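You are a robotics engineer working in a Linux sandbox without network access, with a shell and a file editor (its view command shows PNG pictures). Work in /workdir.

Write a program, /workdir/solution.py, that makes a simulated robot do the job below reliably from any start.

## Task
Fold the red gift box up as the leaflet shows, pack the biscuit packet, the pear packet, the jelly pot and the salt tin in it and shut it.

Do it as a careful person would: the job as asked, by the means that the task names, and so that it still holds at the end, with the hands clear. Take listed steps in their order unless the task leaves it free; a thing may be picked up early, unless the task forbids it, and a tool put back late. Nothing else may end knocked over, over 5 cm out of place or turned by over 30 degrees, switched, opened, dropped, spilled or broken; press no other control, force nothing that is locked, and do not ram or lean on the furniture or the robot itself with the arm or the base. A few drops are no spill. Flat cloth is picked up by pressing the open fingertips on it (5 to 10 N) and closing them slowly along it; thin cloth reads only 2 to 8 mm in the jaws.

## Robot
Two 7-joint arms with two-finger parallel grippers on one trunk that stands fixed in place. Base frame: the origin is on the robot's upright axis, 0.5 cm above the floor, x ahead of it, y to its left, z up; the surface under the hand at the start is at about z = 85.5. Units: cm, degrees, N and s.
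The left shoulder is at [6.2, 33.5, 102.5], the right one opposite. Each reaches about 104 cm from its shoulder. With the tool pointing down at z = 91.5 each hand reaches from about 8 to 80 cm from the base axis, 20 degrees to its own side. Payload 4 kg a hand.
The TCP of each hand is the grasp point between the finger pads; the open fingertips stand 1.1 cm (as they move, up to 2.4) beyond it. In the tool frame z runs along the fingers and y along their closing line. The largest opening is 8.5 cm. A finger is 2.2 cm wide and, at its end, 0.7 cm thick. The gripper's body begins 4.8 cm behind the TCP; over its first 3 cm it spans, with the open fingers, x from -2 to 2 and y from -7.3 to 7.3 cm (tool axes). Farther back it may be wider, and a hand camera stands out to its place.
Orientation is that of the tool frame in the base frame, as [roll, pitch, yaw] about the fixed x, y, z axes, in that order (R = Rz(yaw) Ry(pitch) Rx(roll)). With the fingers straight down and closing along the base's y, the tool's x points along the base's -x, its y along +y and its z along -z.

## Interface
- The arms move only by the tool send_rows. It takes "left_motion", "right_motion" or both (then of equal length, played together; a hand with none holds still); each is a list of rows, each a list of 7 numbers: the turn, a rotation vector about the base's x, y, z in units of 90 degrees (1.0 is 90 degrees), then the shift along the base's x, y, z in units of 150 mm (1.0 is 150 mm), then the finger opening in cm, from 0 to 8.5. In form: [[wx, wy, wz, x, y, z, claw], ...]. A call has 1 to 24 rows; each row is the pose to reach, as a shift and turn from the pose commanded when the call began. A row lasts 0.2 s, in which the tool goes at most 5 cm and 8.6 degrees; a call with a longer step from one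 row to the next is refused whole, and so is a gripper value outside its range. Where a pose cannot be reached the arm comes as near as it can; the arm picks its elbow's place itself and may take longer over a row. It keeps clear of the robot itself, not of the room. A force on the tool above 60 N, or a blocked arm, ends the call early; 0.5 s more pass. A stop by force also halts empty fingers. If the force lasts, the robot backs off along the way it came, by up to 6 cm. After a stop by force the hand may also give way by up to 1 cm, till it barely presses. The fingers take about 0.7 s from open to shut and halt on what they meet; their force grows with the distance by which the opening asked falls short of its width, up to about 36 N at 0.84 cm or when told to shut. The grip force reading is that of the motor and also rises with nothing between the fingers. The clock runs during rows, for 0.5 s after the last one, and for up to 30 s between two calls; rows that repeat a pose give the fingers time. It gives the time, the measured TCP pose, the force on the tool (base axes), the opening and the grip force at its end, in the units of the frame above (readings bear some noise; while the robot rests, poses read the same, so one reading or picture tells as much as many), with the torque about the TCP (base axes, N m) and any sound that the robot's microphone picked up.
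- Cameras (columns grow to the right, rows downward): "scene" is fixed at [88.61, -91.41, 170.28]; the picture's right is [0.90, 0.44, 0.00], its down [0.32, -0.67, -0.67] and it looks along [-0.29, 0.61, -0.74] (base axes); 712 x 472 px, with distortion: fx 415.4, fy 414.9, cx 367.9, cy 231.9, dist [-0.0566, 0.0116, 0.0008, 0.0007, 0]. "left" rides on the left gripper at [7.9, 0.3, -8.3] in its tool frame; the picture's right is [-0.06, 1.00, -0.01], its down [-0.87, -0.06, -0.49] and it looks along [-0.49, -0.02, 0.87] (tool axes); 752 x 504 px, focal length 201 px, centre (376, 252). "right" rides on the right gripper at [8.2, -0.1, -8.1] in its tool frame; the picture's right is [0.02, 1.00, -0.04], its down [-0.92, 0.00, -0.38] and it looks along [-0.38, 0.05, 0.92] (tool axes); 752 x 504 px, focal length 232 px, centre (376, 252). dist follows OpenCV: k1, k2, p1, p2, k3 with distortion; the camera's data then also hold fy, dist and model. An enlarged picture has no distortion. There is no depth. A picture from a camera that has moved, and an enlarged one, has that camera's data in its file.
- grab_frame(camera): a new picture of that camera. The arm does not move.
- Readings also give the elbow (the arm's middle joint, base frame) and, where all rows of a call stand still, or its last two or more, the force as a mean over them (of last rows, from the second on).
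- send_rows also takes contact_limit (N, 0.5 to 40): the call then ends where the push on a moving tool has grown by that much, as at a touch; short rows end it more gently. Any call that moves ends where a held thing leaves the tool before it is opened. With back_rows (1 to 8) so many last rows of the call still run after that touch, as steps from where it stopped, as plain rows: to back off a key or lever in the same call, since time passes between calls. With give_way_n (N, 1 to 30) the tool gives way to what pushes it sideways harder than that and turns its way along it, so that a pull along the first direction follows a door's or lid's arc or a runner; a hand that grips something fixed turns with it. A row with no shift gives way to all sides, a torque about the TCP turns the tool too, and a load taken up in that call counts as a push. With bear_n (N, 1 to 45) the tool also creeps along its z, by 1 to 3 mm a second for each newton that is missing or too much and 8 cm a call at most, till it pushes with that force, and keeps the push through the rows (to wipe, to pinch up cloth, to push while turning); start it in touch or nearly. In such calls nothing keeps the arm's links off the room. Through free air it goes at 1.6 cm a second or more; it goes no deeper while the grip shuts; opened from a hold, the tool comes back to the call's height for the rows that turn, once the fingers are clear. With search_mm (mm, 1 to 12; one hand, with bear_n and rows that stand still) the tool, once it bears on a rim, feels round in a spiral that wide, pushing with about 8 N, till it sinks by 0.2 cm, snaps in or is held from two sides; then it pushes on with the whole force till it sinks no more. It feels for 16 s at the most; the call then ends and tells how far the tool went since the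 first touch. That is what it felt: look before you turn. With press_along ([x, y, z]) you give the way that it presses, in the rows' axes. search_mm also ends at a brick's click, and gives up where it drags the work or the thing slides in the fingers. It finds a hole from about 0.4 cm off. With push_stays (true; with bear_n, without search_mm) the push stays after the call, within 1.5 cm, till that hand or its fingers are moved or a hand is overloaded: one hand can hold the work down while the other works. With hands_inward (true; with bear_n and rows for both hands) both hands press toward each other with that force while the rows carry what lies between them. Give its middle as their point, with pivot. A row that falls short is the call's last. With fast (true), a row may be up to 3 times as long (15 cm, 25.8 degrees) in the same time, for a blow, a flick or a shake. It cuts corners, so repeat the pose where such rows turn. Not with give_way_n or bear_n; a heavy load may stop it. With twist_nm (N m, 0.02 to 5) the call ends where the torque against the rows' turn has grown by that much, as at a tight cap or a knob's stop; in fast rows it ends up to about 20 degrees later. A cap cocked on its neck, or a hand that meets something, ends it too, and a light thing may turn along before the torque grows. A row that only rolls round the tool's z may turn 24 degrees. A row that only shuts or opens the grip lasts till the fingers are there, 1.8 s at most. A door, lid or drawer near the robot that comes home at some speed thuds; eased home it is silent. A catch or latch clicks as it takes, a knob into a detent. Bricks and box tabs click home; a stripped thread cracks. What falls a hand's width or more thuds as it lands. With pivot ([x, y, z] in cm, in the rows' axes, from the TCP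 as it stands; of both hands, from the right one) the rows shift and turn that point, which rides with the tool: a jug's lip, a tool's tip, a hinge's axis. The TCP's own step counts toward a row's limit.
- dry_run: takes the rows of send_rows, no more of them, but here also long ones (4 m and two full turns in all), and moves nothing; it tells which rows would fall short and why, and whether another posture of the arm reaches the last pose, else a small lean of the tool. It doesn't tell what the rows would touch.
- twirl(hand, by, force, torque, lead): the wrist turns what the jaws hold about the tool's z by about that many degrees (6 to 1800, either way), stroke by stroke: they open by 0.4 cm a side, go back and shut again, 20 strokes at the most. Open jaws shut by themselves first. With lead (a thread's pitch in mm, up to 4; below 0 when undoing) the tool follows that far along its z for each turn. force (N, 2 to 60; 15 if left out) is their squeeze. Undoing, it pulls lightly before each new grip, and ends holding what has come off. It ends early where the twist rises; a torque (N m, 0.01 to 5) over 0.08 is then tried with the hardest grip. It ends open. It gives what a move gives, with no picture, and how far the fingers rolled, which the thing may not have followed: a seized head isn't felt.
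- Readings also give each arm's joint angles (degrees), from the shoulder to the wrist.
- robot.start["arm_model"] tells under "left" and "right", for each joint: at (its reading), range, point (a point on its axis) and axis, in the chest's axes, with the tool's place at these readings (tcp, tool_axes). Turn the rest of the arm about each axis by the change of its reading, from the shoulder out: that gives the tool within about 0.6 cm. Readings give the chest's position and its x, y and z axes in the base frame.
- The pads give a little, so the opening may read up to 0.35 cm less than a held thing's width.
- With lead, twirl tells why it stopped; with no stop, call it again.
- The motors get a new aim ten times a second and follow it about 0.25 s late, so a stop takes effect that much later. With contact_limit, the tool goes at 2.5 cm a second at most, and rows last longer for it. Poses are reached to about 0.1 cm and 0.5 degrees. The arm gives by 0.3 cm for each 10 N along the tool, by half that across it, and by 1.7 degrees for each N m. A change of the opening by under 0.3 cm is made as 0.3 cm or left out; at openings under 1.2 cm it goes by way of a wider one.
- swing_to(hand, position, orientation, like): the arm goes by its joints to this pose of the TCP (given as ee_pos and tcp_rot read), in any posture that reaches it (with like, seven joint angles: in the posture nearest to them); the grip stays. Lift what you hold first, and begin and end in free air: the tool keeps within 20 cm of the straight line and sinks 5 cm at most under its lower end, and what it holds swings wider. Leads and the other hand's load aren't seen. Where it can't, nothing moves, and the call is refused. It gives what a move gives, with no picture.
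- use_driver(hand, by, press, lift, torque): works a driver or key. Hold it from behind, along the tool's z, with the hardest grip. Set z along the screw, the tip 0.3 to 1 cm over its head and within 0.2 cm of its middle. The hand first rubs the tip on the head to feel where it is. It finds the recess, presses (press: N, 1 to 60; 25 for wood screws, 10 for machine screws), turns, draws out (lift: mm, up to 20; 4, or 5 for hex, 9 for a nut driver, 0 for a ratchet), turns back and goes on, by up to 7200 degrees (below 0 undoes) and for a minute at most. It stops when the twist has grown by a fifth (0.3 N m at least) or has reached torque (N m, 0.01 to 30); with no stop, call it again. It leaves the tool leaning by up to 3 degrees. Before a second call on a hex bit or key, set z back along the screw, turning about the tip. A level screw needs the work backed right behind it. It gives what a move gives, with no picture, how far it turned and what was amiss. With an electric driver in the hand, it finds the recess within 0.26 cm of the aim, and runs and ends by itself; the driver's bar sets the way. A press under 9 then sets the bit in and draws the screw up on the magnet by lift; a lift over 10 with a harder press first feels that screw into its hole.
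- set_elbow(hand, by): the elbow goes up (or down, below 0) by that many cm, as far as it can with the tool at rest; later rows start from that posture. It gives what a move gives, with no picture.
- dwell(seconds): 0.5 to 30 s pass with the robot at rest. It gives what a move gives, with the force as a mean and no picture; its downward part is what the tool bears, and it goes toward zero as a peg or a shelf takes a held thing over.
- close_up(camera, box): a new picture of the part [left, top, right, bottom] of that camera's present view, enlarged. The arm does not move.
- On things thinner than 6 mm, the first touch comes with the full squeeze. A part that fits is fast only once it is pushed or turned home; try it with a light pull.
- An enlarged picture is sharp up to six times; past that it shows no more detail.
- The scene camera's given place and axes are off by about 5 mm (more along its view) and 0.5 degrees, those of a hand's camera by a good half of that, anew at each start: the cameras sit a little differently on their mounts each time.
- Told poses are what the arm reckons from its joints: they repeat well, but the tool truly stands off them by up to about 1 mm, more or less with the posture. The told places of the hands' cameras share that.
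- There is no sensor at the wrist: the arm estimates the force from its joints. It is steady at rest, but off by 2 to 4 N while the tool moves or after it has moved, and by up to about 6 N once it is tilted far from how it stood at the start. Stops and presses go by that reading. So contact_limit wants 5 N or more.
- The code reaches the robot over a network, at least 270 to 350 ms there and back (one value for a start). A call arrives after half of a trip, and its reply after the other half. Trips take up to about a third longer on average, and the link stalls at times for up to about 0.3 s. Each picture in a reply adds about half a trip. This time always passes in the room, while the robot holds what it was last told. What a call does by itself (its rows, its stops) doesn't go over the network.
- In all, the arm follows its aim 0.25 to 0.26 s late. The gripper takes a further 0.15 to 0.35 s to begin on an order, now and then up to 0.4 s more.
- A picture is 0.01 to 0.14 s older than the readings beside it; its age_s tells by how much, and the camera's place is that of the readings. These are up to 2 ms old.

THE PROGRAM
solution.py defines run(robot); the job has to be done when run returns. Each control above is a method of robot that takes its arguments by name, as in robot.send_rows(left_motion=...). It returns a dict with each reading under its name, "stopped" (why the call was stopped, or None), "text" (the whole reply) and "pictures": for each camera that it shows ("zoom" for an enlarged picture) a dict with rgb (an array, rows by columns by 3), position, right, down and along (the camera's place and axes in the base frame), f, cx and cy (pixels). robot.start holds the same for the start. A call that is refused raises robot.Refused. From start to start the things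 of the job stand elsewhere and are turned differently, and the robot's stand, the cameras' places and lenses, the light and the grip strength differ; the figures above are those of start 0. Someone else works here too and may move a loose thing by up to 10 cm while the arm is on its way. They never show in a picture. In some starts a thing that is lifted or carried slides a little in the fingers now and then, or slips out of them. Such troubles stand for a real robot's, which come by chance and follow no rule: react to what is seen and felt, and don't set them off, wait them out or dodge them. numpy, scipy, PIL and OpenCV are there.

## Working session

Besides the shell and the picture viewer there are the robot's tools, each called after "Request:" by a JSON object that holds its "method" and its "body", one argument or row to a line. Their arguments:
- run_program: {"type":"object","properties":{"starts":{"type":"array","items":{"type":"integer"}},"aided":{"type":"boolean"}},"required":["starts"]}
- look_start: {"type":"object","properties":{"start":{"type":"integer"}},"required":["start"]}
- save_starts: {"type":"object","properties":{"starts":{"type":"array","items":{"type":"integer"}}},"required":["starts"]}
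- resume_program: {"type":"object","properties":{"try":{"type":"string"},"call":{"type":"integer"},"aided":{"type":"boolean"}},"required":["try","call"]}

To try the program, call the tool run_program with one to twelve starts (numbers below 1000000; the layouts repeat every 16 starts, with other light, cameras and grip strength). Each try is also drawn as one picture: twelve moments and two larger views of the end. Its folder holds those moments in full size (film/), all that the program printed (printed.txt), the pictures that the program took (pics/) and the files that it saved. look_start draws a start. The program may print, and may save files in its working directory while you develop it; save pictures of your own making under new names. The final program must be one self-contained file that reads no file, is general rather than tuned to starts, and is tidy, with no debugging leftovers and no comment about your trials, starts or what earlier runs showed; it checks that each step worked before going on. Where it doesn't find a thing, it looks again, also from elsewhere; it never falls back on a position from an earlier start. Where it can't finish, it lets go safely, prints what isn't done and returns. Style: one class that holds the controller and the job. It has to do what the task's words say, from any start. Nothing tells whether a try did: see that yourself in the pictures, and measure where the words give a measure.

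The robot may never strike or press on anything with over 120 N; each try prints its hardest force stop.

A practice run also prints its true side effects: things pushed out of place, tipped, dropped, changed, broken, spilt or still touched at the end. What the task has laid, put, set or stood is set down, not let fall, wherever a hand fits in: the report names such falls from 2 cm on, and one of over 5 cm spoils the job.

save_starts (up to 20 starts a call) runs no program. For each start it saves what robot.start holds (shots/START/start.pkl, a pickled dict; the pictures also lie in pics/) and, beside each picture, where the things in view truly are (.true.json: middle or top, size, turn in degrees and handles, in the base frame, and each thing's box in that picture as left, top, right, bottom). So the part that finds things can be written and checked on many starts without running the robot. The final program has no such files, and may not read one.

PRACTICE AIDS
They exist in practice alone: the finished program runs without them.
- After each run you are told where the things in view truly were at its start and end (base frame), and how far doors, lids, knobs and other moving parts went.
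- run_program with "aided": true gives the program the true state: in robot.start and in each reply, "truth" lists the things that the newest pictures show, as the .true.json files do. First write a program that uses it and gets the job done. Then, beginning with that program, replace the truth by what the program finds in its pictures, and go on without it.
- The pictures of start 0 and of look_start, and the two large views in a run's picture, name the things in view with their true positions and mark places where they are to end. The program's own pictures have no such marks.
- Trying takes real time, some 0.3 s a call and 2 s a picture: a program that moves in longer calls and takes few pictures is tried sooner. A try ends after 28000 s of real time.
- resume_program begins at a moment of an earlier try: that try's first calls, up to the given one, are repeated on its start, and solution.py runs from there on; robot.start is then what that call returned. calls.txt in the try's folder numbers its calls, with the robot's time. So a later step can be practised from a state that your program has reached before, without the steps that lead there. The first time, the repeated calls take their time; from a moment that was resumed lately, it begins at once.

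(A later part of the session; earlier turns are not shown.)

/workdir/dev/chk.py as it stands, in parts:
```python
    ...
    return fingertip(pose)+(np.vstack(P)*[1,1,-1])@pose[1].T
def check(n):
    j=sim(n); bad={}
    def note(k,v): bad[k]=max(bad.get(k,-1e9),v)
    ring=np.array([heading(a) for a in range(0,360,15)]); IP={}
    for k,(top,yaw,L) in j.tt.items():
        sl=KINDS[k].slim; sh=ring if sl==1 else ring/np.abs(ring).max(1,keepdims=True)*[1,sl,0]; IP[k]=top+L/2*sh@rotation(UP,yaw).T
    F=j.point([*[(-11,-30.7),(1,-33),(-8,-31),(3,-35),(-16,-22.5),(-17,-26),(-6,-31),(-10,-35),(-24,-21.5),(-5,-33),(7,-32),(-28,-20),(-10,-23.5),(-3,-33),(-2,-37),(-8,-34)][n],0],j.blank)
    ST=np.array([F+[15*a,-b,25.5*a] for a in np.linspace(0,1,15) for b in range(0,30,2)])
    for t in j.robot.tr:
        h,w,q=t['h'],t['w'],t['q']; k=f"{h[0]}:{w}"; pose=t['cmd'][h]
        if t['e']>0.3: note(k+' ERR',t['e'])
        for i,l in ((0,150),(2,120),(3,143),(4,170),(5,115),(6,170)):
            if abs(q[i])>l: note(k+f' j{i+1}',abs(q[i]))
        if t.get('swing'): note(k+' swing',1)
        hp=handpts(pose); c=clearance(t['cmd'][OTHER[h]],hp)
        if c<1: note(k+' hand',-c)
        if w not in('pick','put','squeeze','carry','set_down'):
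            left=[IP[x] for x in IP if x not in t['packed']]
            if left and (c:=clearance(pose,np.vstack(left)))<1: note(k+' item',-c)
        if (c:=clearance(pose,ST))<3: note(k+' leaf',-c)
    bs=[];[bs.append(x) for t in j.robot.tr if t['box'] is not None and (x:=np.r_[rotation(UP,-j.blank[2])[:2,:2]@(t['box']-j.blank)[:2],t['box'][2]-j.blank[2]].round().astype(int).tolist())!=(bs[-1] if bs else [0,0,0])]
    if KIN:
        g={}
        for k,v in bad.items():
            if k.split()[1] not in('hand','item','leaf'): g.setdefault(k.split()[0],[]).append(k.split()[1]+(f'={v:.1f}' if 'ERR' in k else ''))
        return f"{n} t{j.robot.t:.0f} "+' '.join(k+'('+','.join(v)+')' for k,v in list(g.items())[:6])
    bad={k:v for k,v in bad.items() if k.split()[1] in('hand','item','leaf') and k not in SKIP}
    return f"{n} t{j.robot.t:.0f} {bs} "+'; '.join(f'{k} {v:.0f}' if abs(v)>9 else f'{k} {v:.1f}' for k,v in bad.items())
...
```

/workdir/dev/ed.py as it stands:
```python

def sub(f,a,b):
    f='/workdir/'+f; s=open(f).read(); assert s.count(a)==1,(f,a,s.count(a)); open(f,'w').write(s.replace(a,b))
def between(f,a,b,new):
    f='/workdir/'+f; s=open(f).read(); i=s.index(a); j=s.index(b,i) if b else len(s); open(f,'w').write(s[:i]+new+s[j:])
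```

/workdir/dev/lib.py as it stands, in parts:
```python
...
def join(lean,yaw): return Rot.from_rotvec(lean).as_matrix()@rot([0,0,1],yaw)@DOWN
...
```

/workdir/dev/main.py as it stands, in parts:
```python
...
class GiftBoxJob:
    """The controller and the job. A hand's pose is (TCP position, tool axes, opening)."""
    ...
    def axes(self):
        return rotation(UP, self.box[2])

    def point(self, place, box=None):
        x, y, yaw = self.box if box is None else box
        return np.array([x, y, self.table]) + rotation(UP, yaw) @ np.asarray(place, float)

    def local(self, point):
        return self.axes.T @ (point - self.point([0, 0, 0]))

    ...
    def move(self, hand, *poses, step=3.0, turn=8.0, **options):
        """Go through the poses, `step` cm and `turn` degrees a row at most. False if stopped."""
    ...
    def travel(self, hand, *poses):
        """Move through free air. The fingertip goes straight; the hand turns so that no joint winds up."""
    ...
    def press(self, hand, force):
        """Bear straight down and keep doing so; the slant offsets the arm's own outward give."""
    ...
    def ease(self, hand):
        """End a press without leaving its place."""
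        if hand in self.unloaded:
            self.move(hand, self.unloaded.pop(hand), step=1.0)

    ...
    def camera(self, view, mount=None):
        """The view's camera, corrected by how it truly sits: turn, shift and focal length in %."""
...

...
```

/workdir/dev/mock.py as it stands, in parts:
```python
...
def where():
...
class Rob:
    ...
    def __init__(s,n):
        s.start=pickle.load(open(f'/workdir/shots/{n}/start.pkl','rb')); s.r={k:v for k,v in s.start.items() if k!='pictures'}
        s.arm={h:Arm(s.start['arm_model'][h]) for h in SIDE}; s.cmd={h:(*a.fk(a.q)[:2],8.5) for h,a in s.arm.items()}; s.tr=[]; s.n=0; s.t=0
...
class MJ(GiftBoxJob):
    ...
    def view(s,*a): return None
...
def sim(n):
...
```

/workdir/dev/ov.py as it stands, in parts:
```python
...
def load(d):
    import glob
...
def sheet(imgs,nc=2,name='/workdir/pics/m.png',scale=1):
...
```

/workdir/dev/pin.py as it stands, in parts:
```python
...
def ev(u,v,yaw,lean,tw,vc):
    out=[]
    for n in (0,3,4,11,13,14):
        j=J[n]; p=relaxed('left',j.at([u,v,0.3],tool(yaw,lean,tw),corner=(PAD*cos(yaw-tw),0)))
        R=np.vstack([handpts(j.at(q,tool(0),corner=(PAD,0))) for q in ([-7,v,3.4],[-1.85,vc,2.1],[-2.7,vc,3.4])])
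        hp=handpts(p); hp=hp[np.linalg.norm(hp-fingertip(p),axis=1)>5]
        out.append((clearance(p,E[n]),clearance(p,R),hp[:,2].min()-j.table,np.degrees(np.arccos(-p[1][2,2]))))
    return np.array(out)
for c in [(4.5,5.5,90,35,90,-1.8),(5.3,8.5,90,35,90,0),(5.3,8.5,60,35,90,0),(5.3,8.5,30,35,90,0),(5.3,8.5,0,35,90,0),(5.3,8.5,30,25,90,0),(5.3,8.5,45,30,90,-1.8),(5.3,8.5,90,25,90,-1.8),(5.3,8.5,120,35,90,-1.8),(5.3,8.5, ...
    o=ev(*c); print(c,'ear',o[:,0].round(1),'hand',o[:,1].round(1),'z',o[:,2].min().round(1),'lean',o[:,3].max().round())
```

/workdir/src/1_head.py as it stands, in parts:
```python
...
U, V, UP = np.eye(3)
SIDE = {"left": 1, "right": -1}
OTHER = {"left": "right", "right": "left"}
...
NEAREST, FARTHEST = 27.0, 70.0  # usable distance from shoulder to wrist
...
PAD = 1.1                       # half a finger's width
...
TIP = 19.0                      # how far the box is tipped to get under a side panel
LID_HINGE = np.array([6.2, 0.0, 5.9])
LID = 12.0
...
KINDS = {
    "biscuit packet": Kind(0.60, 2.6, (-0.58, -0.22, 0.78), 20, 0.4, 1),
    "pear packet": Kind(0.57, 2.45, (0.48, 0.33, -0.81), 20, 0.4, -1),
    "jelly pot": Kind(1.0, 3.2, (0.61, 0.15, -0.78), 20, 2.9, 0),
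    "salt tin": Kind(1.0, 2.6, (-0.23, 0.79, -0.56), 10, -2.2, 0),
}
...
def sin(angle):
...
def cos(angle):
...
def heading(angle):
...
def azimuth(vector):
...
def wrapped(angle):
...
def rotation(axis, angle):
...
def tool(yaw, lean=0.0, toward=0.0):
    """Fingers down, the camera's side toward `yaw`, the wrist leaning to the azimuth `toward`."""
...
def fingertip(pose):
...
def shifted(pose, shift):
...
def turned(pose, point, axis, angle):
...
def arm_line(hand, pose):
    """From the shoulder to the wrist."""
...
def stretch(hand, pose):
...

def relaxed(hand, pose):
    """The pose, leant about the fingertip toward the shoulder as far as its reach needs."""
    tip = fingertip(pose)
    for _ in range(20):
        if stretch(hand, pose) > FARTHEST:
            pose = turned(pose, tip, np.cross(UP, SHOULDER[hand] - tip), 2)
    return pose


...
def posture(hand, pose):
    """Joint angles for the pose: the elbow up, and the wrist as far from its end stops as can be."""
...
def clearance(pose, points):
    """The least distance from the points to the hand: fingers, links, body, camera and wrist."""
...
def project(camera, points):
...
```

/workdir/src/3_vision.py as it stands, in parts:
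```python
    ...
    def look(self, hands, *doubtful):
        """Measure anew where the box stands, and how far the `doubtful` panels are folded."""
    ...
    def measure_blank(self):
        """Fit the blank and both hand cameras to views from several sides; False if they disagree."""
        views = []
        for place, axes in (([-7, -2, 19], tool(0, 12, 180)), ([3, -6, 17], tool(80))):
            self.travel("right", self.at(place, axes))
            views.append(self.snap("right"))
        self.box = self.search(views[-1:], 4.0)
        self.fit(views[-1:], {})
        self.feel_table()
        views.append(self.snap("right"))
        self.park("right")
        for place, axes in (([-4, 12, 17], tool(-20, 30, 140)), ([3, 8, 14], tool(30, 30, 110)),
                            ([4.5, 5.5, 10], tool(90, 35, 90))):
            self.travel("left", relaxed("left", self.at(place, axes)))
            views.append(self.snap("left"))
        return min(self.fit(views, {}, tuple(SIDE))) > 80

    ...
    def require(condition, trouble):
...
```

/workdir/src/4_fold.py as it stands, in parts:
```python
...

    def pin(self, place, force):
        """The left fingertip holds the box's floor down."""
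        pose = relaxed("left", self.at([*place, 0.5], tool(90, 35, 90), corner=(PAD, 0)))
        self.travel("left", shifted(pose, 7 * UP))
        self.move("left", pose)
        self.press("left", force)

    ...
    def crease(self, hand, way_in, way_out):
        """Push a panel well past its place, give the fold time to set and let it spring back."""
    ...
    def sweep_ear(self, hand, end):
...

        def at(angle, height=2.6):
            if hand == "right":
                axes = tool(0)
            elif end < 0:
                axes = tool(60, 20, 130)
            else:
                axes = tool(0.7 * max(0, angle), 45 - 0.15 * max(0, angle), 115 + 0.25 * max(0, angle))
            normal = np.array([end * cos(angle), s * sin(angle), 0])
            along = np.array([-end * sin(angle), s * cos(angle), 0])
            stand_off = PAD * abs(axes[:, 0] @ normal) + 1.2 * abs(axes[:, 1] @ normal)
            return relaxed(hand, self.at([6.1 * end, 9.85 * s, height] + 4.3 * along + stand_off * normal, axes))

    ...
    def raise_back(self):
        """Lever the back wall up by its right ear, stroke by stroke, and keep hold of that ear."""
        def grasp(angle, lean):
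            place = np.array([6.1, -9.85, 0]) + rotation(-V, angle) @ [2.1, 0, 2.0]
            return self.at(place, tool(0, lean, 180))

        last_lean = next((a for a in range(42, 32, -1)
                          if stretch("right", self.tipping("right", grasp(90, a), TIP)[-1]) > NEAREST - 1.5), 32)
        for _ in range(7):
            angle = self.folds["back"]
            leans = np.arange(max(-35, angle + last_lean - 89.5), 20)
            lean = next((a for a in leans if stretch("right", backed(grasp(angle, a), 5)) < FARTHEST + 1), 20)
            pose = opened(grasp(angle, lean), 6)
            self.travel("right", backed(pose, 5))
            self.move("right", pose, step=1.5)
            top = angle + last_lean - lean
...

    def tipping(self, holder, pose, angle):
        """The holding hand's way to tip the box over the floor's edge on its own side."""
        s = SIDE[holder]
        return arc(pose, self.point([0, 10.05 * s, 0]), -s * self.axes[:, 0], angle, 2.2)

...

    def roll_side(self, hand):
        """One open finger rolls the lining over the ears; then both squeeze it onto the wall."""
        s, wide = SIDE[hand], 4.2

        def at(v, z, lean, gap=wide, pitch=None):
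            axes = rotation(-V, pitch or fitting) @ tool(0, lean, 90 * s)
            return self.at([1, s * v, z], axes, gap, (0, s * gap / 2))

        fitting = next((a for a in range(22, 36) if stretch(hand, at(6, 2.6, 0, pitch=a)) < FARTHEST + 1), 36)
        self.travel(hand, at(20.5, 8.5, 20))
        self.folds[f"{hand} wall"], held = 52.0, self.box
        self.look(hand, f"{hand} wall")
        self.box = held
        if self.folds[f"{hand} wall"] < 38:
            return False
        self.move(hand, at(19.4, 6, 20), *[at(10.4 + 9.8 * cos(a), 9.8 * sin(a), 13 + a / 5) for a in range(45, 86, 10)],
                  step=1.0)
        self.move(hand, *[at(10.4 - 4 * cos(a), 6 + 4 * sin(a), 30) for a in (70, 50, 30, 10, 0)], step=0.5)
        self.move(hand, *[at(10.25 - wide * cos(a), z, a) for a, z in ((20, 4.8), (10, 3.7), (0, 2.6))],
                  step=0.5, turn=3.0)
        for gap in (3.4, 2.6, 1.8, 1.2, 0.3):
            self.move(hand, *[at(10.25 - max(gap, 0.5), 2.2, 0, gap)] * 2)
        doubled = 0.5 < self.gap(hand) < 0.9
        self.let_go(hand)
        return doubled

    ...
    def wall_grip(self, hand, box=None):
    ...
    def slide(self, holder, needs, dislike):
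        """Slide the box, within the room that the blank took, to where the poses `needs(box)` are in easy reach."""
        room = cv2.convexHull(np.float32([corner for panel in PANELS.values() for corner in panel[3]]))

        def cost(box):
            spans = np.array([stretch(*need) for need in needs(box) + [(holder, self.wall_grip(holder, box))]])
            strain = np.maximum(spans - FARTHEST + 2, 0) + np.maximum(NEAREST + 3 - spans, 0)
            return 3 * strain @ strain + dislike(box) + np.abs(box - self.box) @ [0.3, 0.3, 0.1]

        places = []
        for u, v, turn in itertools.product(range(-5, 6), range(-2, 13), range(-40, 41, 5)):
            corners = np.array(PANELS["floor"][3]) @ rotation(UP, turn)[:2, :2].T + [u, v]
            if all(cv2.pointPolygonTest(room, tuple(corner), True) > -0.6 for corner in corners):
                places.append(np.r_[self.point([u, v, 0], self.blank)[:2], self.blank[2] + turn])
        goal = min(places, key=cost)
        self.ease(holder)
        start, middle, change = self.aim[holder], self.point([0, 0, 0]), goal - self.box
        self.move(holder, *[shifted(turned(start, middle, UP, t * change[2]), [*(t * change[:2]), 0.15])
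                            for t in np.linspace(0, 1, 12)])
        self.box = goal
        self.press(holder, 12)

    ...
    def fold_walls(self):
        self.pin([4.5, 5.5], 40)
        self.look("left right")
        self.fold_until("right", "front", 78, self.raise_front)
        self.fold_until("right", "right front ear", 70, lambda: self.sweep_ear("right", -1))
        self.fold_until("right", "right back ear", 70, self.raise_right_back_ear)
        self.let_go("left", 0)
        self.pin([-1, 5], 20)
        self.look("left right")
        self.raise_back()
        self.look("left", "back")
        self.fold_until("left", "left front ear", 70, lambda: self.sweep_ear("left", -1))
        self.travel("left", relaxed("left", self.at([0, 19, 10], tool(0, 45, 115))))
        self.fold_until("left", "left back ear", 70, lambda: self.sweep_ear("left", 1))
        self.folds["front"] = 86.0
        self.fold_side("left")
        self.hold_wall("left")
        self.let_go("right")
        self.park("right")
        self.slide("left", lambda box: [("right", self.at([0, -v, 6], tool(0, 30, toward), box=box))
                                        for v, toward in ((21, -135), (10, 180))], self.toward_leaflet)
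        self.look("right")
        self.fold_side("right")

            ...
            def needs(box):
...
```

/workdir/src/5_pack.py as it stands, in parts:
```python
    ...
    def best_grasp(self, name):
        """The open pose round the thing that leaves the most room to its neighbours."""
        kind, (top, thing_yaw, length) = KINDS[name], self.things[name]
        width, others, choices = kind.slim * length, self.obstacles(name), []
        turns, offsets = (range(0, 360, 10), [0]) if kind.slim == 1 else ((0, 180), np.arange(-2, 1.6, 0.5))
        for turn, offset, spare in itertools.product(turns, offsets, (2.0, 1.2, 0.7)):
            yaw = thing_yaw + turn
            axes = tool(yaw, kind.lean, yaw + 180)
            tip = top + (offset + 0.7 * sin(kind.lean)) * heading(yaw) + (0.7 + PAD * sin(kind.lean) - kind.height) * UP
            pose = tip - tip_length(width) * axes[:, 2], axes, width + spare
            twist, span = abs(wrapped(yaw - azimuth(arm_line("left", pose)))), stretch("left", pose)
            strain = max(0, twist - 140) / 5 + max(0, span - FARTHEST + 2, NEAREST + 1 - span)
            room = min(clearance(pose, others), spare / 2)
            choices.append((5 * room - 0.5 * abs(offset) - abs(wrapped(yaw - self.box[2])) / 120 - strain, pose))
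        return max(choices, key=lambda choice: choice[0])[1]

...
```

```bash
cd /workdir && ls runs/044_start20/pics | head -30 | tr '\n' ' '; cat mont.py; cat dev/ov.py dev/ov2.py
```

```text
000_left.json 000_left.png 000_right.json 000_right.png 000_scene.json 000_scene.png 006_right.json 006_right.png 009_right.json 009_right.png 016_right.json 016_right.png 021_left.json 021_left.png 023_left.json 023_left.png 026_left.json 026_left.png 030_scene.json 030_scene.png 031_right.json 031_right.png 032_left.json 032_left.png 034_right.json 034_right.png 037_right.json 037_right.png 044_right.json 044_right.png import sys
from PIL import Image
fs=sys.argv[2:]; n=int(sys.argv[1])
ims=[Image.open(f).convert('RGB') for f in fs]; w=1300//n if n>1 else ims[0].width; hh=int(w*ims[0].height/ims[0].width)
M=Image.new('RGB',(w*n,hh*((len(ims)+n-1)//n)))
for i,im in enumerate(ims): M.paste(im.resize((w,hh),Image.LANCZOS),(i%n*w,i//n*hh))
M.save('/workdir/pics/m.png')
import sys,pickle,types
sys.path.insert(0,'/workdir/dev')
import main as M, numpy as np, cv2
def job(rec):
    j=M.GiftBoxJob.__new__(M.GiftBoxJob)
    j.edges={n:M.edge_points(p[3]) for n,p in M.PANELS.items()}
    for k,v in pickle.loads(pickle.dumps(rec['state'])).items(): setattr(j,k,v)
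    if not hasattr(j,'locked'):
        j.locked={'floor'}
        for h in ('left','right'):
            if j.folds[h+' lining']>80: j.locked|={'front','back'}|{f'{h} {k}' for k in ('wall','rim','lining','front ear','back ear')}; j.folds.update(front=89.,back=88.5)
    j.things={k:M.Thing(*v) for k,v in j.things.items()}
    return j
def load(d):
    import glob
    return pickle.load(open((d if '/' in d else glob.glob(f'/workdir/runs/{d}*')[0])+'/recs.pkl','rb'))
def views(rec):
    out=[]
    for n,p in rec['raw']:
        p=dict(p); p['rgb']=cv2.imdecode(p['rgb'],1); v=M.GiftBoxJob.view(n,p); v['raw']=p['rgb']; out.append(v)
    return out
def draw(j,v,box,folds,col,img=None):
    img=v['raw'].copy() if img is None else img
    cam=j.camera(v)
    for n,(t,s) in j.assemble(box,folds).items():
        pts=j.edges[n][0]@t.T+s
        ok=(pts-cam[0])@cam[1][:,2]>1
        for p in M.project(cam,pts[ok]): cv2.circle(img,tuple(int(x) for x in p),1,col,-1)
    return img
def sheet(imgs,nc=2,name='/workdir/pics/m.png',scale=1):
    while len(imgs)%nc: imgs.append(imgs[0]*0)
    im=np.vstack([np.hstack(imgs[i:i+nc]) for i in range(0,len(imgs),nc)])
    if scale!=1: im=cv2.resize(im,None,fx=scale,fy=scale,interpolation=cv2.INTER_AREA)
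    cv2.imwrite(name,im[...,::-1])
if __name__=='__main__':
    imgs=[]
    for a in sys.argv[1:]:
        if not a.isdigit(): recs=load(a); continue
        r=next(r for r in recs if r['n']==int(a)); j=job(r); vs=views(r)
        tf={**j.folds,**r['tf']}
        if r['kind']=='locate': j.locate(vs,r['doubtful'])
        for v in vs:
            im=draw(j,v,j.box,j.folds,(0,255,255))
            cv2.putText(im,a,(5,20),0,0.7,(255,255,0),2); imgs.append(im)
    sheet(imgs)
from ov import *
imgs=[]
for a in sys.argv[1:]:
    if not a.isdigit(): recs=load(a); continue
    r=next(r for r in recs if r['n']==int(a) and r['raw']); j=job(r); vs=views(r)
    j.folds.update({k:v for k,v in r['tf'].items() if k in r.get('fresh',r['tf'])}); j.box=r['tb'][:3]
    for v in vs:
        im=v['raw'].copy()
        m=j.silhouette(j.camera(v),j.assemble(j.box,j.folds),im.shape[:2])
        im[(m>0)&(cv2.erode(m,np.ones((3,3)))==0)]=(0,255,255)
        for p in j.match_edges(v,1.2)[1]: cv2.circle(im,tuple(int(round(x)) for x in p),2,(0,255,0),-1)
        cv2.putText(im,a,(5,20),0,0.7,(255,255,0),2); imgs.append(im)
sheet(imgs)
```

```bash
cd /workdir && python3 mont.py 2 runs/044_start20/pics/016_right.png runs/044_start20/pics/044_right.png runs/044_start16/pics/$(ls runs/044_start16/pics | grep left.png | awk -F_ '$1>=98' | head -1) runs/044_start30/pics/$(ls runs/044_start30/pics | grep left.png | awk -F_ '$1>=108' | head -1)
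```

```text
(no output)
```

View /workdir/pics/m.png

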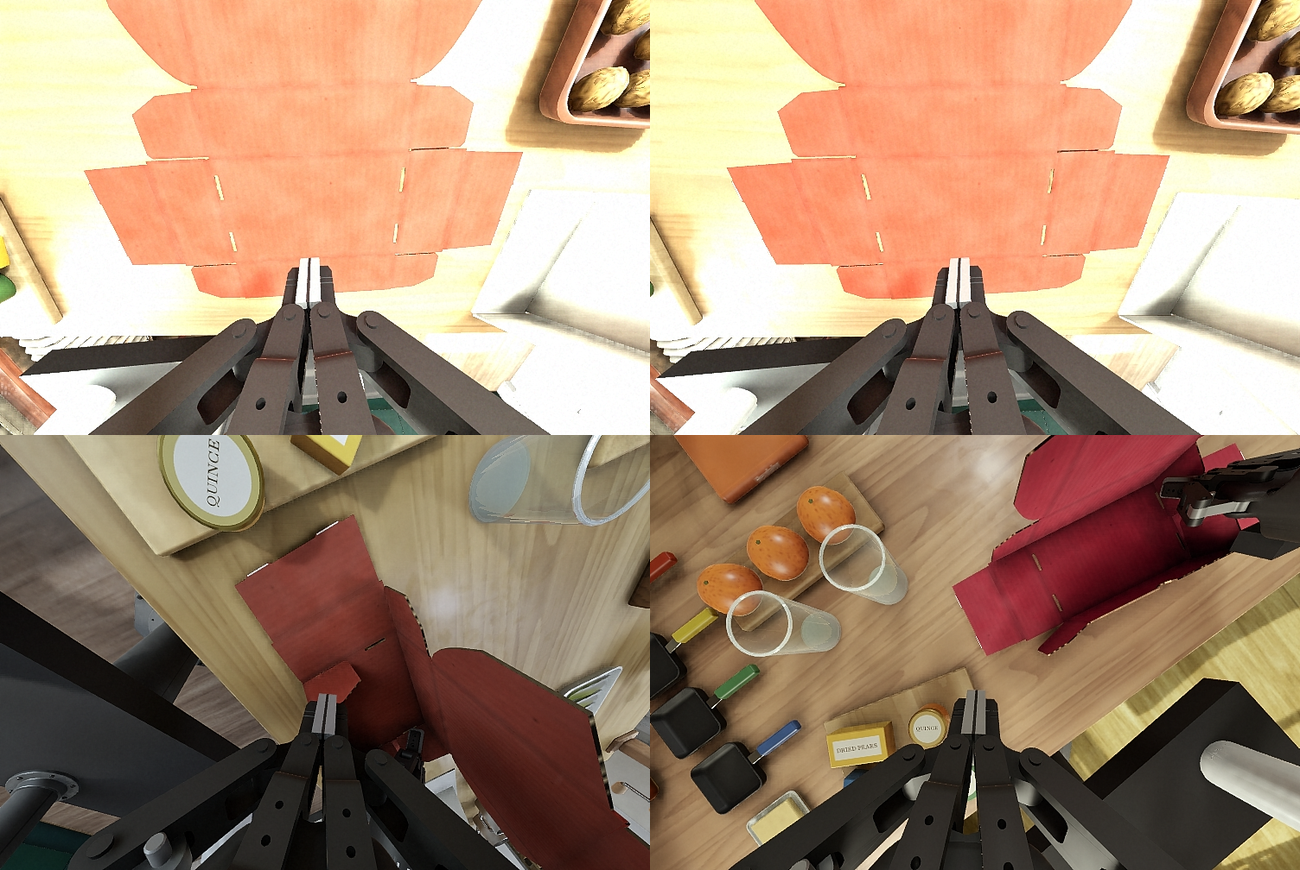

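```bash
cd /workdir/dev && python3 - <<'EOF'
from mock import *
import json,glob
d=json.load(open('/workdir/shots/12/pics/000_scene.true.json')); d=d if isinstance(d,list) else d['things']
print([t for t in d if 'glass' in t['name']][:1]); 
names={}
for n in range(16):
    j=MJ(n); j.box=j.tb; seen={}
    for f in glob.glob(f'/workdir/shots/{n}/pics/*.true.json'):
        d=json.load(open(f)); d=d if isinstance(d,list) else d['things']
        for t in d:
            if 'foot_top_z' in t and 'gift' not in t['name'] and t['name'] not in KINDS and 'centre' in t:
                L=j.local(np.array(t['centre'])); h=t['foot_top_z'][1]-j.table
                if h>6 and np.hypot(L[0]-5,L[1])-max(t['size'][:2])/2<30: seen[(t['name'][:10],round(L[0]),round(L[1]))]=round(h)
    print(n,*[f'{k[0]}({k[1]},{k[2]})h{h}' for k,h in seen.items()])
EOF
```

```text
[]
0
1 juice glas(9,31)h9
2
3
4
5
6
7
8
9
10
11
12
13
14
15
```

```bash
cd /workdir/dev && python3 - <<'EOF'
from mock import *
ims=[]
for n in range(16):
    j=MJ(n); j.box=j.tb; P=j.robot.start['pictures']
    us,vs=np.arange(45,-20,-0.25),np.arange(45,-40,-0.25)
    g=np.stack([*np.meshgrid(us,vs,indexing='ij'),np.zeros((len(us),len(vs)))],-1)@j.axes.T+j.point([0,0,0])
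    v=GiftBoxJob.view('scene',P['scene']); px=project(j.camera(v),g).astype(np.float32)
    im=cv2.remap(np.asarray(P['scene']['rgb'],np.uint8),px[...,0],px[...,1],cv2.INTER_LINEAR)
    for u in (10,20,30):
        for w in (10,20,30): cv2.circle(im,(int((45-w)*4),int((45-u)*4)),2,(0,255,0),-1)
    cv2.putText(im,str(n),(3,250),0,0.7,(0,255,255),2); ims.append(im)
import ov; ov.sheet(ims,4)
EOF
```

```text
(no output)
```

View /workdir/pics/m.png

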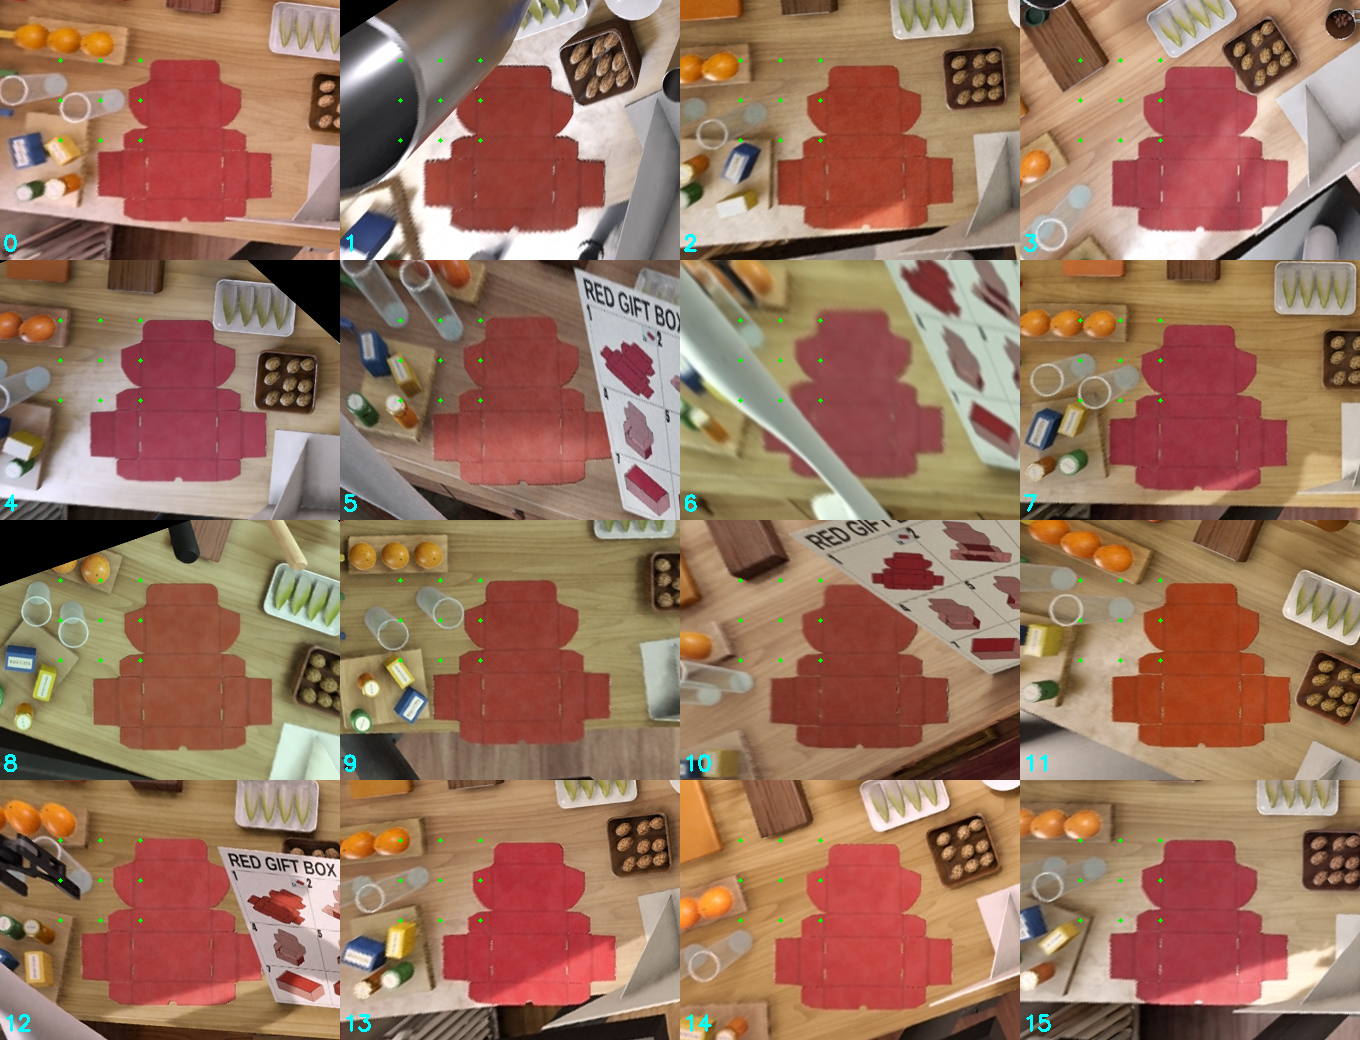

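```bash
cd /workdir/dev && python3 - <<'EOF'
from ed import *
sub('dev/chk.py',"    for t in j.robot.tr:\n        h,w","""    G=[[(19,17.5),(24,31)],[(9,31)],[(16,26),(18,41)],[(-3,30)],[(16,35)],[(28,17),(32,32)],[(25,27)],[(15.5,18.5),(18.5,29)],[(22,28),(27,36)],[(26,23),(19,37)],[(5,30),(7,41)],[(23,20),(30,34)],[(20,25)],[(20,26),(22,38)],[(6,30),(1.5,42)],[(23,27),(23,39)]][n]
    GL=np.array([j.point([*g,z],j.blank)+3.8*r for g in G for z in (8.7,7,5) for r in ring])
    for t in j.robot.tr:
        h,w""")
sub('dev/chk.py',"        if (c:=clearance(pose,ST))<3","        if (c:=clearance(pose,GL))<1.5: note(k+' glass',-c)\n        if (c:=clearance(pose,ST))<1.5")
s=open('chk.py').read().replace("('hand','item','leaf')","('hand','item','leaf','glass')"); open('chk.py','w').write(s)
s=open('pin.py').read()
s=s.replace("np.degrees(np.arccos(-p[1][2,2]))","clearance(p,np.array([j.point([a,b,8.7]) for a in range(12,20) for b in range(15,24)]))")
s=s[:s.index('for c in [')]+'''for c in [(5.3,8.5,y,l,t,-1.8) for y in (-60,-45,-30,-15) for l,t in ((35,90),(42,90))]+[(5.3,7,-30,40,90,-1.8),(5.3,8.5,-30,35,75,-1.8)]:
    o=ev(*c); print(c,'ear',o[[0,1,5],0].round(1),'hand',o[[0,1,5],1].round(1),'z',o[:,2].min().round(1),'glass',o[:,3].min().round(1))
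'''
open('pin.py','w').write(s)
EOF
python3 pin.py;  KIN=0 SKIP="r:pry hand,r:raise_front hand,l:tuck_in hand" OMP_NUM_THREADS=1 python3 chk.py | grep -oE "^[0-9]+ |[a-z:_]+ glass [-0-9.]+" | tr '\n' ' '
```

```text
(5.3, 8.5, -60, 35, 90, -1.8) ear [ 2.   0.9 -0.4] hand [ 0.3 -0.1  0.7] z 3.5 glass -0.4
(5.3, 8.5, -60, 42, 90, -1.8) ear [ 1.8  0.3 -0.8] hand [0.  0.3 1. ] z 2.1 glass 0.3
(5.3, 8.5, -45, 35, 90, -1.8) ear [2.4 1.4 0.3] hand [0.3 0.7 0.2] z 2.3 glass 0.5
(5.3, 8.5, -45, 42, 90, -1.8) ear [ 2.4  1.3 -0.1] hand [-0.1  0.8  1.4] z 1.2 glass 0.0
(5.3, 8.5, -30, 35, 90, -1.8) ear [2.6 2.2 0.9] hand [0.3 0.2 0.9] z 1.3 glass 0.1
(5.3, 8.5, -30, 42, 90, -1.8) ear [2.7 2.  0.7] hand [ 0.1 -0.1  1.8] z 0.1 glass 0.1
(5.3, 8.5, -15, 35, 90, -1.8) ear [3.3 2.7 1.3] hand [0.3 0.5 0. ] z 0.6 glass -0.3
(5.3, 8.5, -15, 42, 90, -1.8) ear [3.4 2.4 1.3] hand [-0.1 -0.1  0.6] z -0.5 glass -1.5
(5.3, 7, -30, 40, 90, -1.8) ear [2.7 1.8 0.3] hand [-0.1  0.1  1.5] z 0.3 glass 0.1
(5.3, 8.5, -30, 35, 75, -1.8) ear [3.  2.1 0.7] hand [0.6 0.2 1. ] z 0.8 glass -0.9
0  1  l:sweep_ear glass 0.3 l:fold_wing glass -0.3 2  l:sweep_ear glass -0.9 l:fold_wing glass -0.4 l:carry glass -0.9 3  l:sweep_ear glass -0.0 l:check glass -1.3 l:raise_side glass 0.6 l:roll_side glass 1.0 l:slide glass -1.3 l:fold_wing glass 0.2 4  5  6  7  l:sweep_ear glass -0.7 l:fold_wing glass -0.7 8  l:fold_wing glass -1.0 9  10  l:sweep_ear glass 1.8 l:raise_side glass -1.5 l:roll_side glass -0.0 l:fold_wing glass -0.8 11  12  l:fold_wing glass -0.9 13  14  l:sweep_ear glass 1.8 l:roll_side glass -0.6 l:fold_wing glass -0.8 l:carry glass -0.9 15  
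```

```bash
cd /workdir/dev && python3 - <<'EOF'
from ed import *
sub('dev/chk.py',"def check(n):","""def clearance(pose,points):
    h=pose[2]/2; S=(points-fingertip(pose))@pose[1]*[1,1,-1]; S[:,1]=abs(S[:,1])
    d=np.arange(0,12,0.5); wy=np.interp(d+0.25,[0,3.2,5.1,8.8,10,12],[h+0.7,h+1.3,h+3.15,6.3+0.22*h,5.8+0.3*h,4]); wx=np.interp(d,[0,3.4,3.5,8,9,12],[1.1,1.1,2,2,2.5,2.5])
    lo=np.r_[np.c_[-wx,np.where(d<6,h,-9),d],[[2,-9,9],[-5.5,-9,10.4]]]; hi=np.r_[np.c_[wx,wy,d+0.5],[[9.5,2.5,14],[2,2.5,14.4]]]
    g=np.maximum(lo-S[:,None],S[:,None]-hi); box=np.linalg.norm(np.maximum(g,0),axis=2)+np.minimum(g.max(2),0)
    g=np.c_[np.hypot(S[:,0],S[:,1])-4.0,10.4-S[:,2],S[:,2]-38]; cyl=np.linalg.norm(np.maximum(g,0),axis=1)+np.minimum(g.max(1),0)
    return min(box.min(),cyl.min())
def check(n):""")
between('src/4_fold.py','    def tipping(','    def roll_side','''    def tipped(self, holder, pose, share=1.0):
        """A pose that goes along as the box is tipped over the floor's edge on the holding hand's side."""
        s = SIDE[holder]
        return turned(pose, self.point([0, 10.05 * s, 0]), -s * self.axes[:, 0], share * TIP[holder])

    def raise_side(self, hand):
        """The other hand tips the box so that a finger gets under the side panel and stands it up."""
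        s, holder = SIDE[hand], OTHER[hand]

        def at(radius, angle):
            place = [-0.5, s * (10.2 + radius * cos(angle)), radius * sin(angle)]
            pose = self.at(place, rotation(V, -10) @ tool(-90 * s, 45, 90 * s), corner=(PAD, 0))
            return relaxed(hand, self.tipped(holder, pose))

        self.ease(holder)
        start = self.aim[holder]
        line = arm_line(holder, self.tipped(holder, start))
        shift = max(0, NEAREST - np.linalg.norm(line)) * heading(azimuth(line))
        way = [shifted(self.tipped(holder, start, share), share * shift) for share in np.linspace(0, 1, 10)]
        self.box = self.box + shift
        self.travel(hand, at(14, 20))
        self.move(holder, *way)
        self.press(holder, 12)
        self.crease(hand, [at(13.3, -3), at(10.5, -14)] + [at(*p) for p in zip(np.linspace(9.5, 7, 8), range(-5, 66, 10))]
                    + [at(5.3, 80), at(5, 92)], [at(6.5, 70), at(9, 50), at(14, 40)])
        self.ease(holder)
        self.move(holder, *[self.tipped(holder, shifted(start, shift), share) for share in np.linspace(1, 0, 10)])
        self.press(holder, 15)

''')
sub('src/4_fold.py','''        last_lean = next((a for a in range(42, 32, -1)
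                          if stretch("right", self.tipping("right", grasp(90, a), TIP)[-1]) > NEAREST - 1.5), 32)''',
'''        last_lean = next((a for a in range(42, 32, -1) if stretch("right", self.tipped("right", grasp(90, a))) > NEAREST), 32)''')
between('src/1_head.py','TIP = ','LID_HINGE =','''TIP = {"right": 15.0, "left": 22.0}  # how far each hand tips the box for the other
''')
between('src/4_fold.py','    def pin(','    def pry','''    def pin(self, place, yaw, force):
        """The left fingertip holds the box's floor down."""
        def pose():
            return relaxed("left", self.at([*place, 1.1], tool(yaw, 35, 90)))

        for _ in range(4):
            aimed = self.box
            self.travel("left", shifted(pose(), 7 * UP))
            self.move("left", pose())
            self.look("left right")
            if np.linalg.norm((self.box - aimed)[:2]) < 0.7:
                return self.press("left", force)
            self.move("left", shifted(self.aim["left"], 7 * UP))
        self.require(False, "the box doesn't stay in its place")

''')
sub('src/4_fold.py','''        self.pin([4.5, 5.5], 40)
        self.look("left right")
''','''        self.pin([5, 7.5], -40, 40)
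''')
sub('src/4_fold.py','''        self.pin([-1, 5], 20)
        self.look("left right")
''','''        self.pin([-1, 4.1], 90, 20)
''')
sub('src/3_vision.py','''(([-4, 12, 17], tool(-20, 30, 140)), ([3, 8, 14], tool(30, 30, 110)),
                            ([4.5, 5.5, 10], tool(90, 35, 90))):''','''(([-4, 12, 17], tool(20, 30, 140)), ([4.5, 5.5, 12], tool(85, 35, 90)),
                            ([3, 8, 12], tool(-20, 30, 100))):''')
sub('src/3_vision.py',"tuple(SIDE))) > 80","tuple(SIDE))) > 40")
sub('src/4_fold.py','def at(angle, height=2.6):','def at(angle, height=3.3 if end > 0 else 2.6):')
sub('src/4_fold.py','+ 4.3 * along +','+ (3.7 if end > 0 and angle < 50 else 4.3) * along +')
sub('src/4_fold.py','range(-5, 6), range(-2, 13)','range(-3, 6), range(-2, 13)')
EOF
../build; OMP_NUM_THREADS=1 python3 chk.py | grep -v "^The box" | grep :; KIN=0 OMP_NUM_THREADS=1 python3 chk.py | grep -v "^The box"| sed 's/\[\[.*\]\]//'
```

```text
1 t768 r:park(swing)
2 t763 r:let_go(j3) r:park(j3)
3 t764 r:park(swing)
5 t783 r:park(swing)
11 t784 l:sweep_ear(j7,ERR=82.3)
12 t757 r:raise_back(j6,ERR=0.4)
13 t773 r:park(swing,j3) r:let_go(j3)
0 t757  r:raise_front hand -0.9; l:roll_side item -0.7; l:raise_side item -0.6
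1 t768  r:raise_front hand -0.9; l:sweep_ear glass -1.3; l:raise_side glass -1.1; l:roll_side glass -0.4; l:fold_wing glass -0.6
2 t763  r:raise_front hand -0.9; l:fold_wing glass -0.6; l:carry glass -1.3
3 t764  r:raise_front hand -0.6; l:sweep_ear glass -0.8; l:raise_side glass 0.2; l:roll_side glass -0.6; l:fold_wing glass 0.2
4 t781  r:raise_front hand -0.9; r:raise_side leaf -1.0
5 t783  r:raise_front hand -0.9
6 t760  r:raise_front hand -0.9
7 t777  r:raise_front hand -0.9; l:sweep_ear glass -1.3; l:fold_wing glass -1.0
8 t757  r:raise_front hand -0.9
9 t760  r:raise_front hand -0.9
10 t758  r:raise_front hand -0.6; l:sweep_ear glass -0.1; l:raise_side glass -1.1; l:roll_side glass 0.0; l:fold_wing glass -1.0
11 t784  r:raise_front hand -0.9
12 t757  r:raise_front hand -0.9
13 t773  r:raise_front hand -0.9
14 t760  l:sweep_ear glass 0.1; l:roll_side glass -0.7; l:fold_wing glass -1.4; l:carry glass -0.9
15 t799  r:raise_front hand -0.9
```

```bash
cd /workdir/dev && python3 - <<'EOF'
from ed import *
sub('src/4_fold.py','max(0, NEAREST - np','max(0, NEAREST - 1 - np')
sub('src/4_fold.py','at(13.3, -3)','at(12.9, -3)')
open('trc.py','w').write('''from mock import *
j=sim(int(sys.argv[1])); last={t['n']:t for t in j.robot.tr if t['h'][0]==sys.argv[2]}
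for n,t in last.items():
    if int(sys.argv[3])<=n<=int(sys.argv[4]): print(n,t['w'],t['q'].round().astype(int),posture(t['h'],t['cmd'][t['h']]).round().astype(int),round(t['e'],1))
''')
EOF
../build; python3 trc.py 11 l 10 100
```

```text
The box is folded, packed and shut.
14 measure_blank [  68   31   -2   71   28   62 -123] [  70   32    0   70   27   62 -122] 0.0
16 measure_blank [  42   36   -7   75  -12   37 -147] [  47   36    0   74  -19   38 -144] 0.0
18 measure_blank [ 36  36 -26  76  20  42 -68] [ 52  34   0  76  -4  41 -52] 0.0
20 pin [ 25  41 -36  82  22  30 -45] [ 46  36   0  82 -24  31 -12] 0.0
22 pin [ 35  42 -17  87  -4  19 -24] [ 46  41   0  87 -33  22  -1] 0.0
25 pin [ 35  42 -17  87  -4  19 -24] [ 46  41   0  87 -33  22  -1] 0.0
47 let_go [ 36  41 -17  84  -4  23 -25] [ 46  40   0  84 -29  25  -6] 0.0
48 let_go [ 34  33 -17  82  -5  34 -25] [ 45  32   0  81 -21  36 -14] 0.0
49 pin [  63   38   18   80  -37   34 -139] [  53   38    0   79  -16   30 -155] 0.0
50 pin [  59   42   12   85  -42   24 -132] [  53   43    0   84  -23   21 -147] 0.0
53 pin [  59   42   12   85  -42   24 -132] [  53   43    0   84  -23   21 -147] 0.0
67 let_go [  60   42   13   84  -41   26 -133] [  53   42    0   82  -21   23 -149] 0.0
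68 let_go [  64   34   20   82  -35   37 -140] [  52   33    0   80  -15   33 -155] 0.0
69 park [ 82  20  11  88  21  63 -78] [ 75  21   0  86  26  65 -82] 0.0
73 sweep_ear [  86   35   25   75   -1   57 -150] [  73   34    0   73   17   59 -163] 0.0
74 sweep_ear [  73   43   21   74   -5   48 -139] [  62   43    0   72   15   50 -153] 0.0
75 sweep_ear [  73   47   21   65   -5   53 -141] [  63   47    0   63   14   54 -153] 0.0
77 sweep_ear [  77   34   23   77   -3   53 -141] [  64   34    0   76   15   55 -154] 0.0
79  [ 75  18  19 118 -97  -6  18] [ 61  18   0 117 -94 -13  16] 0.0
80 sweep_ear [ 72  23  29 115 -99   5  25] [ 51  22   0 114 -85  -6  14] 0.0
81 sweep_ear [  63   35    1   94 -137  -30   12] [  63   36    0   93   43   31 -169] 0.0
82 sweep_ear [  53   47  -20   67 -137  -59   86] [ 64  46   0  66  26  54 -85] 0.0
83 sweep_ear [ -2  46 -74  86 -96 -63 175] [ 63  47   0  64  24  57 105] 60.3
84 sweep_ear [ 67  52  14  54   8  63 166] [ 62  52   0  52  20  66 160] 0.0
86 sweep_ear [ 86  54  54  67 -28  56  22] [ 63  47   0  64  25  56 -11] 0.0
87 sweep_ear [  98   65   85   78  -61   62 -122] [ 64  42   0  75  30  47 178] 0.0
88 sweep_ear [104  49  80  98 -64  41 -64] [  60   28    0   96   41   29 -150] 0.0
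91 raise_side [ 91  18  51 107 -34  34  51] [ 53  15   0 105  -1  29  20] 0.0
95 raise_side [ 81  31  41  89 -36  39  45] [56 28  0 87  2 34 15] 0.0
96 raise_side [ 79  35  40  86 -38  38  45] [56 32  0 84  3 33 14] 0.0
98 raise_side [ 87  20  47  97 -28  41  43] [54 17  0 95  0 37 18] 0.0
```

```bash
cd /workdir/dev && cat > sing.py <<'EOF'
from mock import *
import io,contextlib
def check(n):
    with contextlib.redirect_stdout(io.StringIO()): j=sim(n)
    last={}; bad={}
    for t in j.robot.tr:
        h,q=t['h'],t['q']
        if h in last:
            d=abs(q[4]-last[h][4])
            if d>22: k=h[0]+':'+t['w']; bad[k]=max(bad.get(k,0),round(d))
        last[h]=q
    return f'{n} '+' '.join(f'{k}={v}' for k,v in bad.items())
from multiprocessing import Pool
for r in Pool(2).map(check,range(16)): print(r)
EOF
OMP_NUM_THREADS=1 python3 sing.py
```

```text
0 l:sweep_ear=27 r:seat_tabs=34
1 r:seat_tabs=47 r:park=38
2 l:pin=27
3 l:raise_side=23 r:seat_tabs=47 l:fold_tuck=33 r:park=36
4 l:sweep_ear=38 l:seat_tabs=23 r:lower_lid=23
5 l:pin=34 r:park=36
6 r:seat_tabs=33 r:lower_lid=23
7 r:seat_tabs=29
8 l:pin=36 l:pick=31
9 l:sweep_ear=29 r:seat_tabs=31 r:lower_lid=23
10 r:seat_tabs=47
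11 l:pin=26 r:raise_back=29 l:check=30 l:sweep_ear=46 l:roll_side=52 l:pick=23
12 l:pin=34 l:fold_tuck=28
13 l:sweep_ear=34 l:seat_tabs=24
14 l:raise_side=24 r:seat_tabs=28
15 
```

```bash
cd /workdir/dev && python3 - <<'EOF'
from ed import *
sub('src/4_fold.py','axes = tool(60, 20, 130)','axes = tool(50, 20, 130)')
sub('src/4_fold.py','axes = tool(0.7 * max(0, angle), 45','axes = tool(np.clip(0.7 * angle, 0, 72), 45')
sub('src/4_fold.py','self.pin([-1, 4.1], 90, 20)','self.pin([-1, 4.1], 80, 20)')
sub('src/3_vision.py','tool(85, 35, 90)','tool(75, 35, 90)')
sub('src/1_head.py','def relaxed(','''def strain(hand, pose):
    """How far the pose lies outside the arm's easy reach and the wrist's easy twist."""
    span, twist = stretch(hand, pose), wrapped(azimuth(pose[1][:, 0]) - azimuth(arm_line(hand, pose)))
    return max(0, span - FARTHEST + 2, NEAREST + 3 - span) + max(0, abs(twist) - 145) / 5


def relaxed(''')
between('src/4_fold.py','            spans = np.array([stretch(*need)','        places = []','''            strains = [strain(*need) ** 2 for need in needs(box) + [(holder, self.wall_grip(holder, box))]]
            return 3 * sum(strains) + dislike(box) + np.abs(box - self.box) @ [0.3, 0.3, 0.1]

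''')
between('src/5_pack.py','            twist, span = abs(','        return max(choices','''            merit = 5 * min(clearance(pose, others), spare / 2) - strain("left", pose)
            choices.append((merit - 0.5 * abs(offset) - abs(wrapped(yaw - self.box[2])) / 120, pose))
''')
EOF
../build; OMP_NUM_THREADS=1 python3 chk.py | grep -v "^The box" | grep :
```

```text
1 t763 r:park(swing)
2 t758 r:let_go(j3) r:park(j3)
3 t761 r:park(swing)
5 t758 r:park(swing)
11 t763 r:let_go(j3) r:park(j3,swing)
12 t752 r:raise_back(j6,ERR=0.4)
13 t768 r:park(swing,j3) r:let_go(j3)
```

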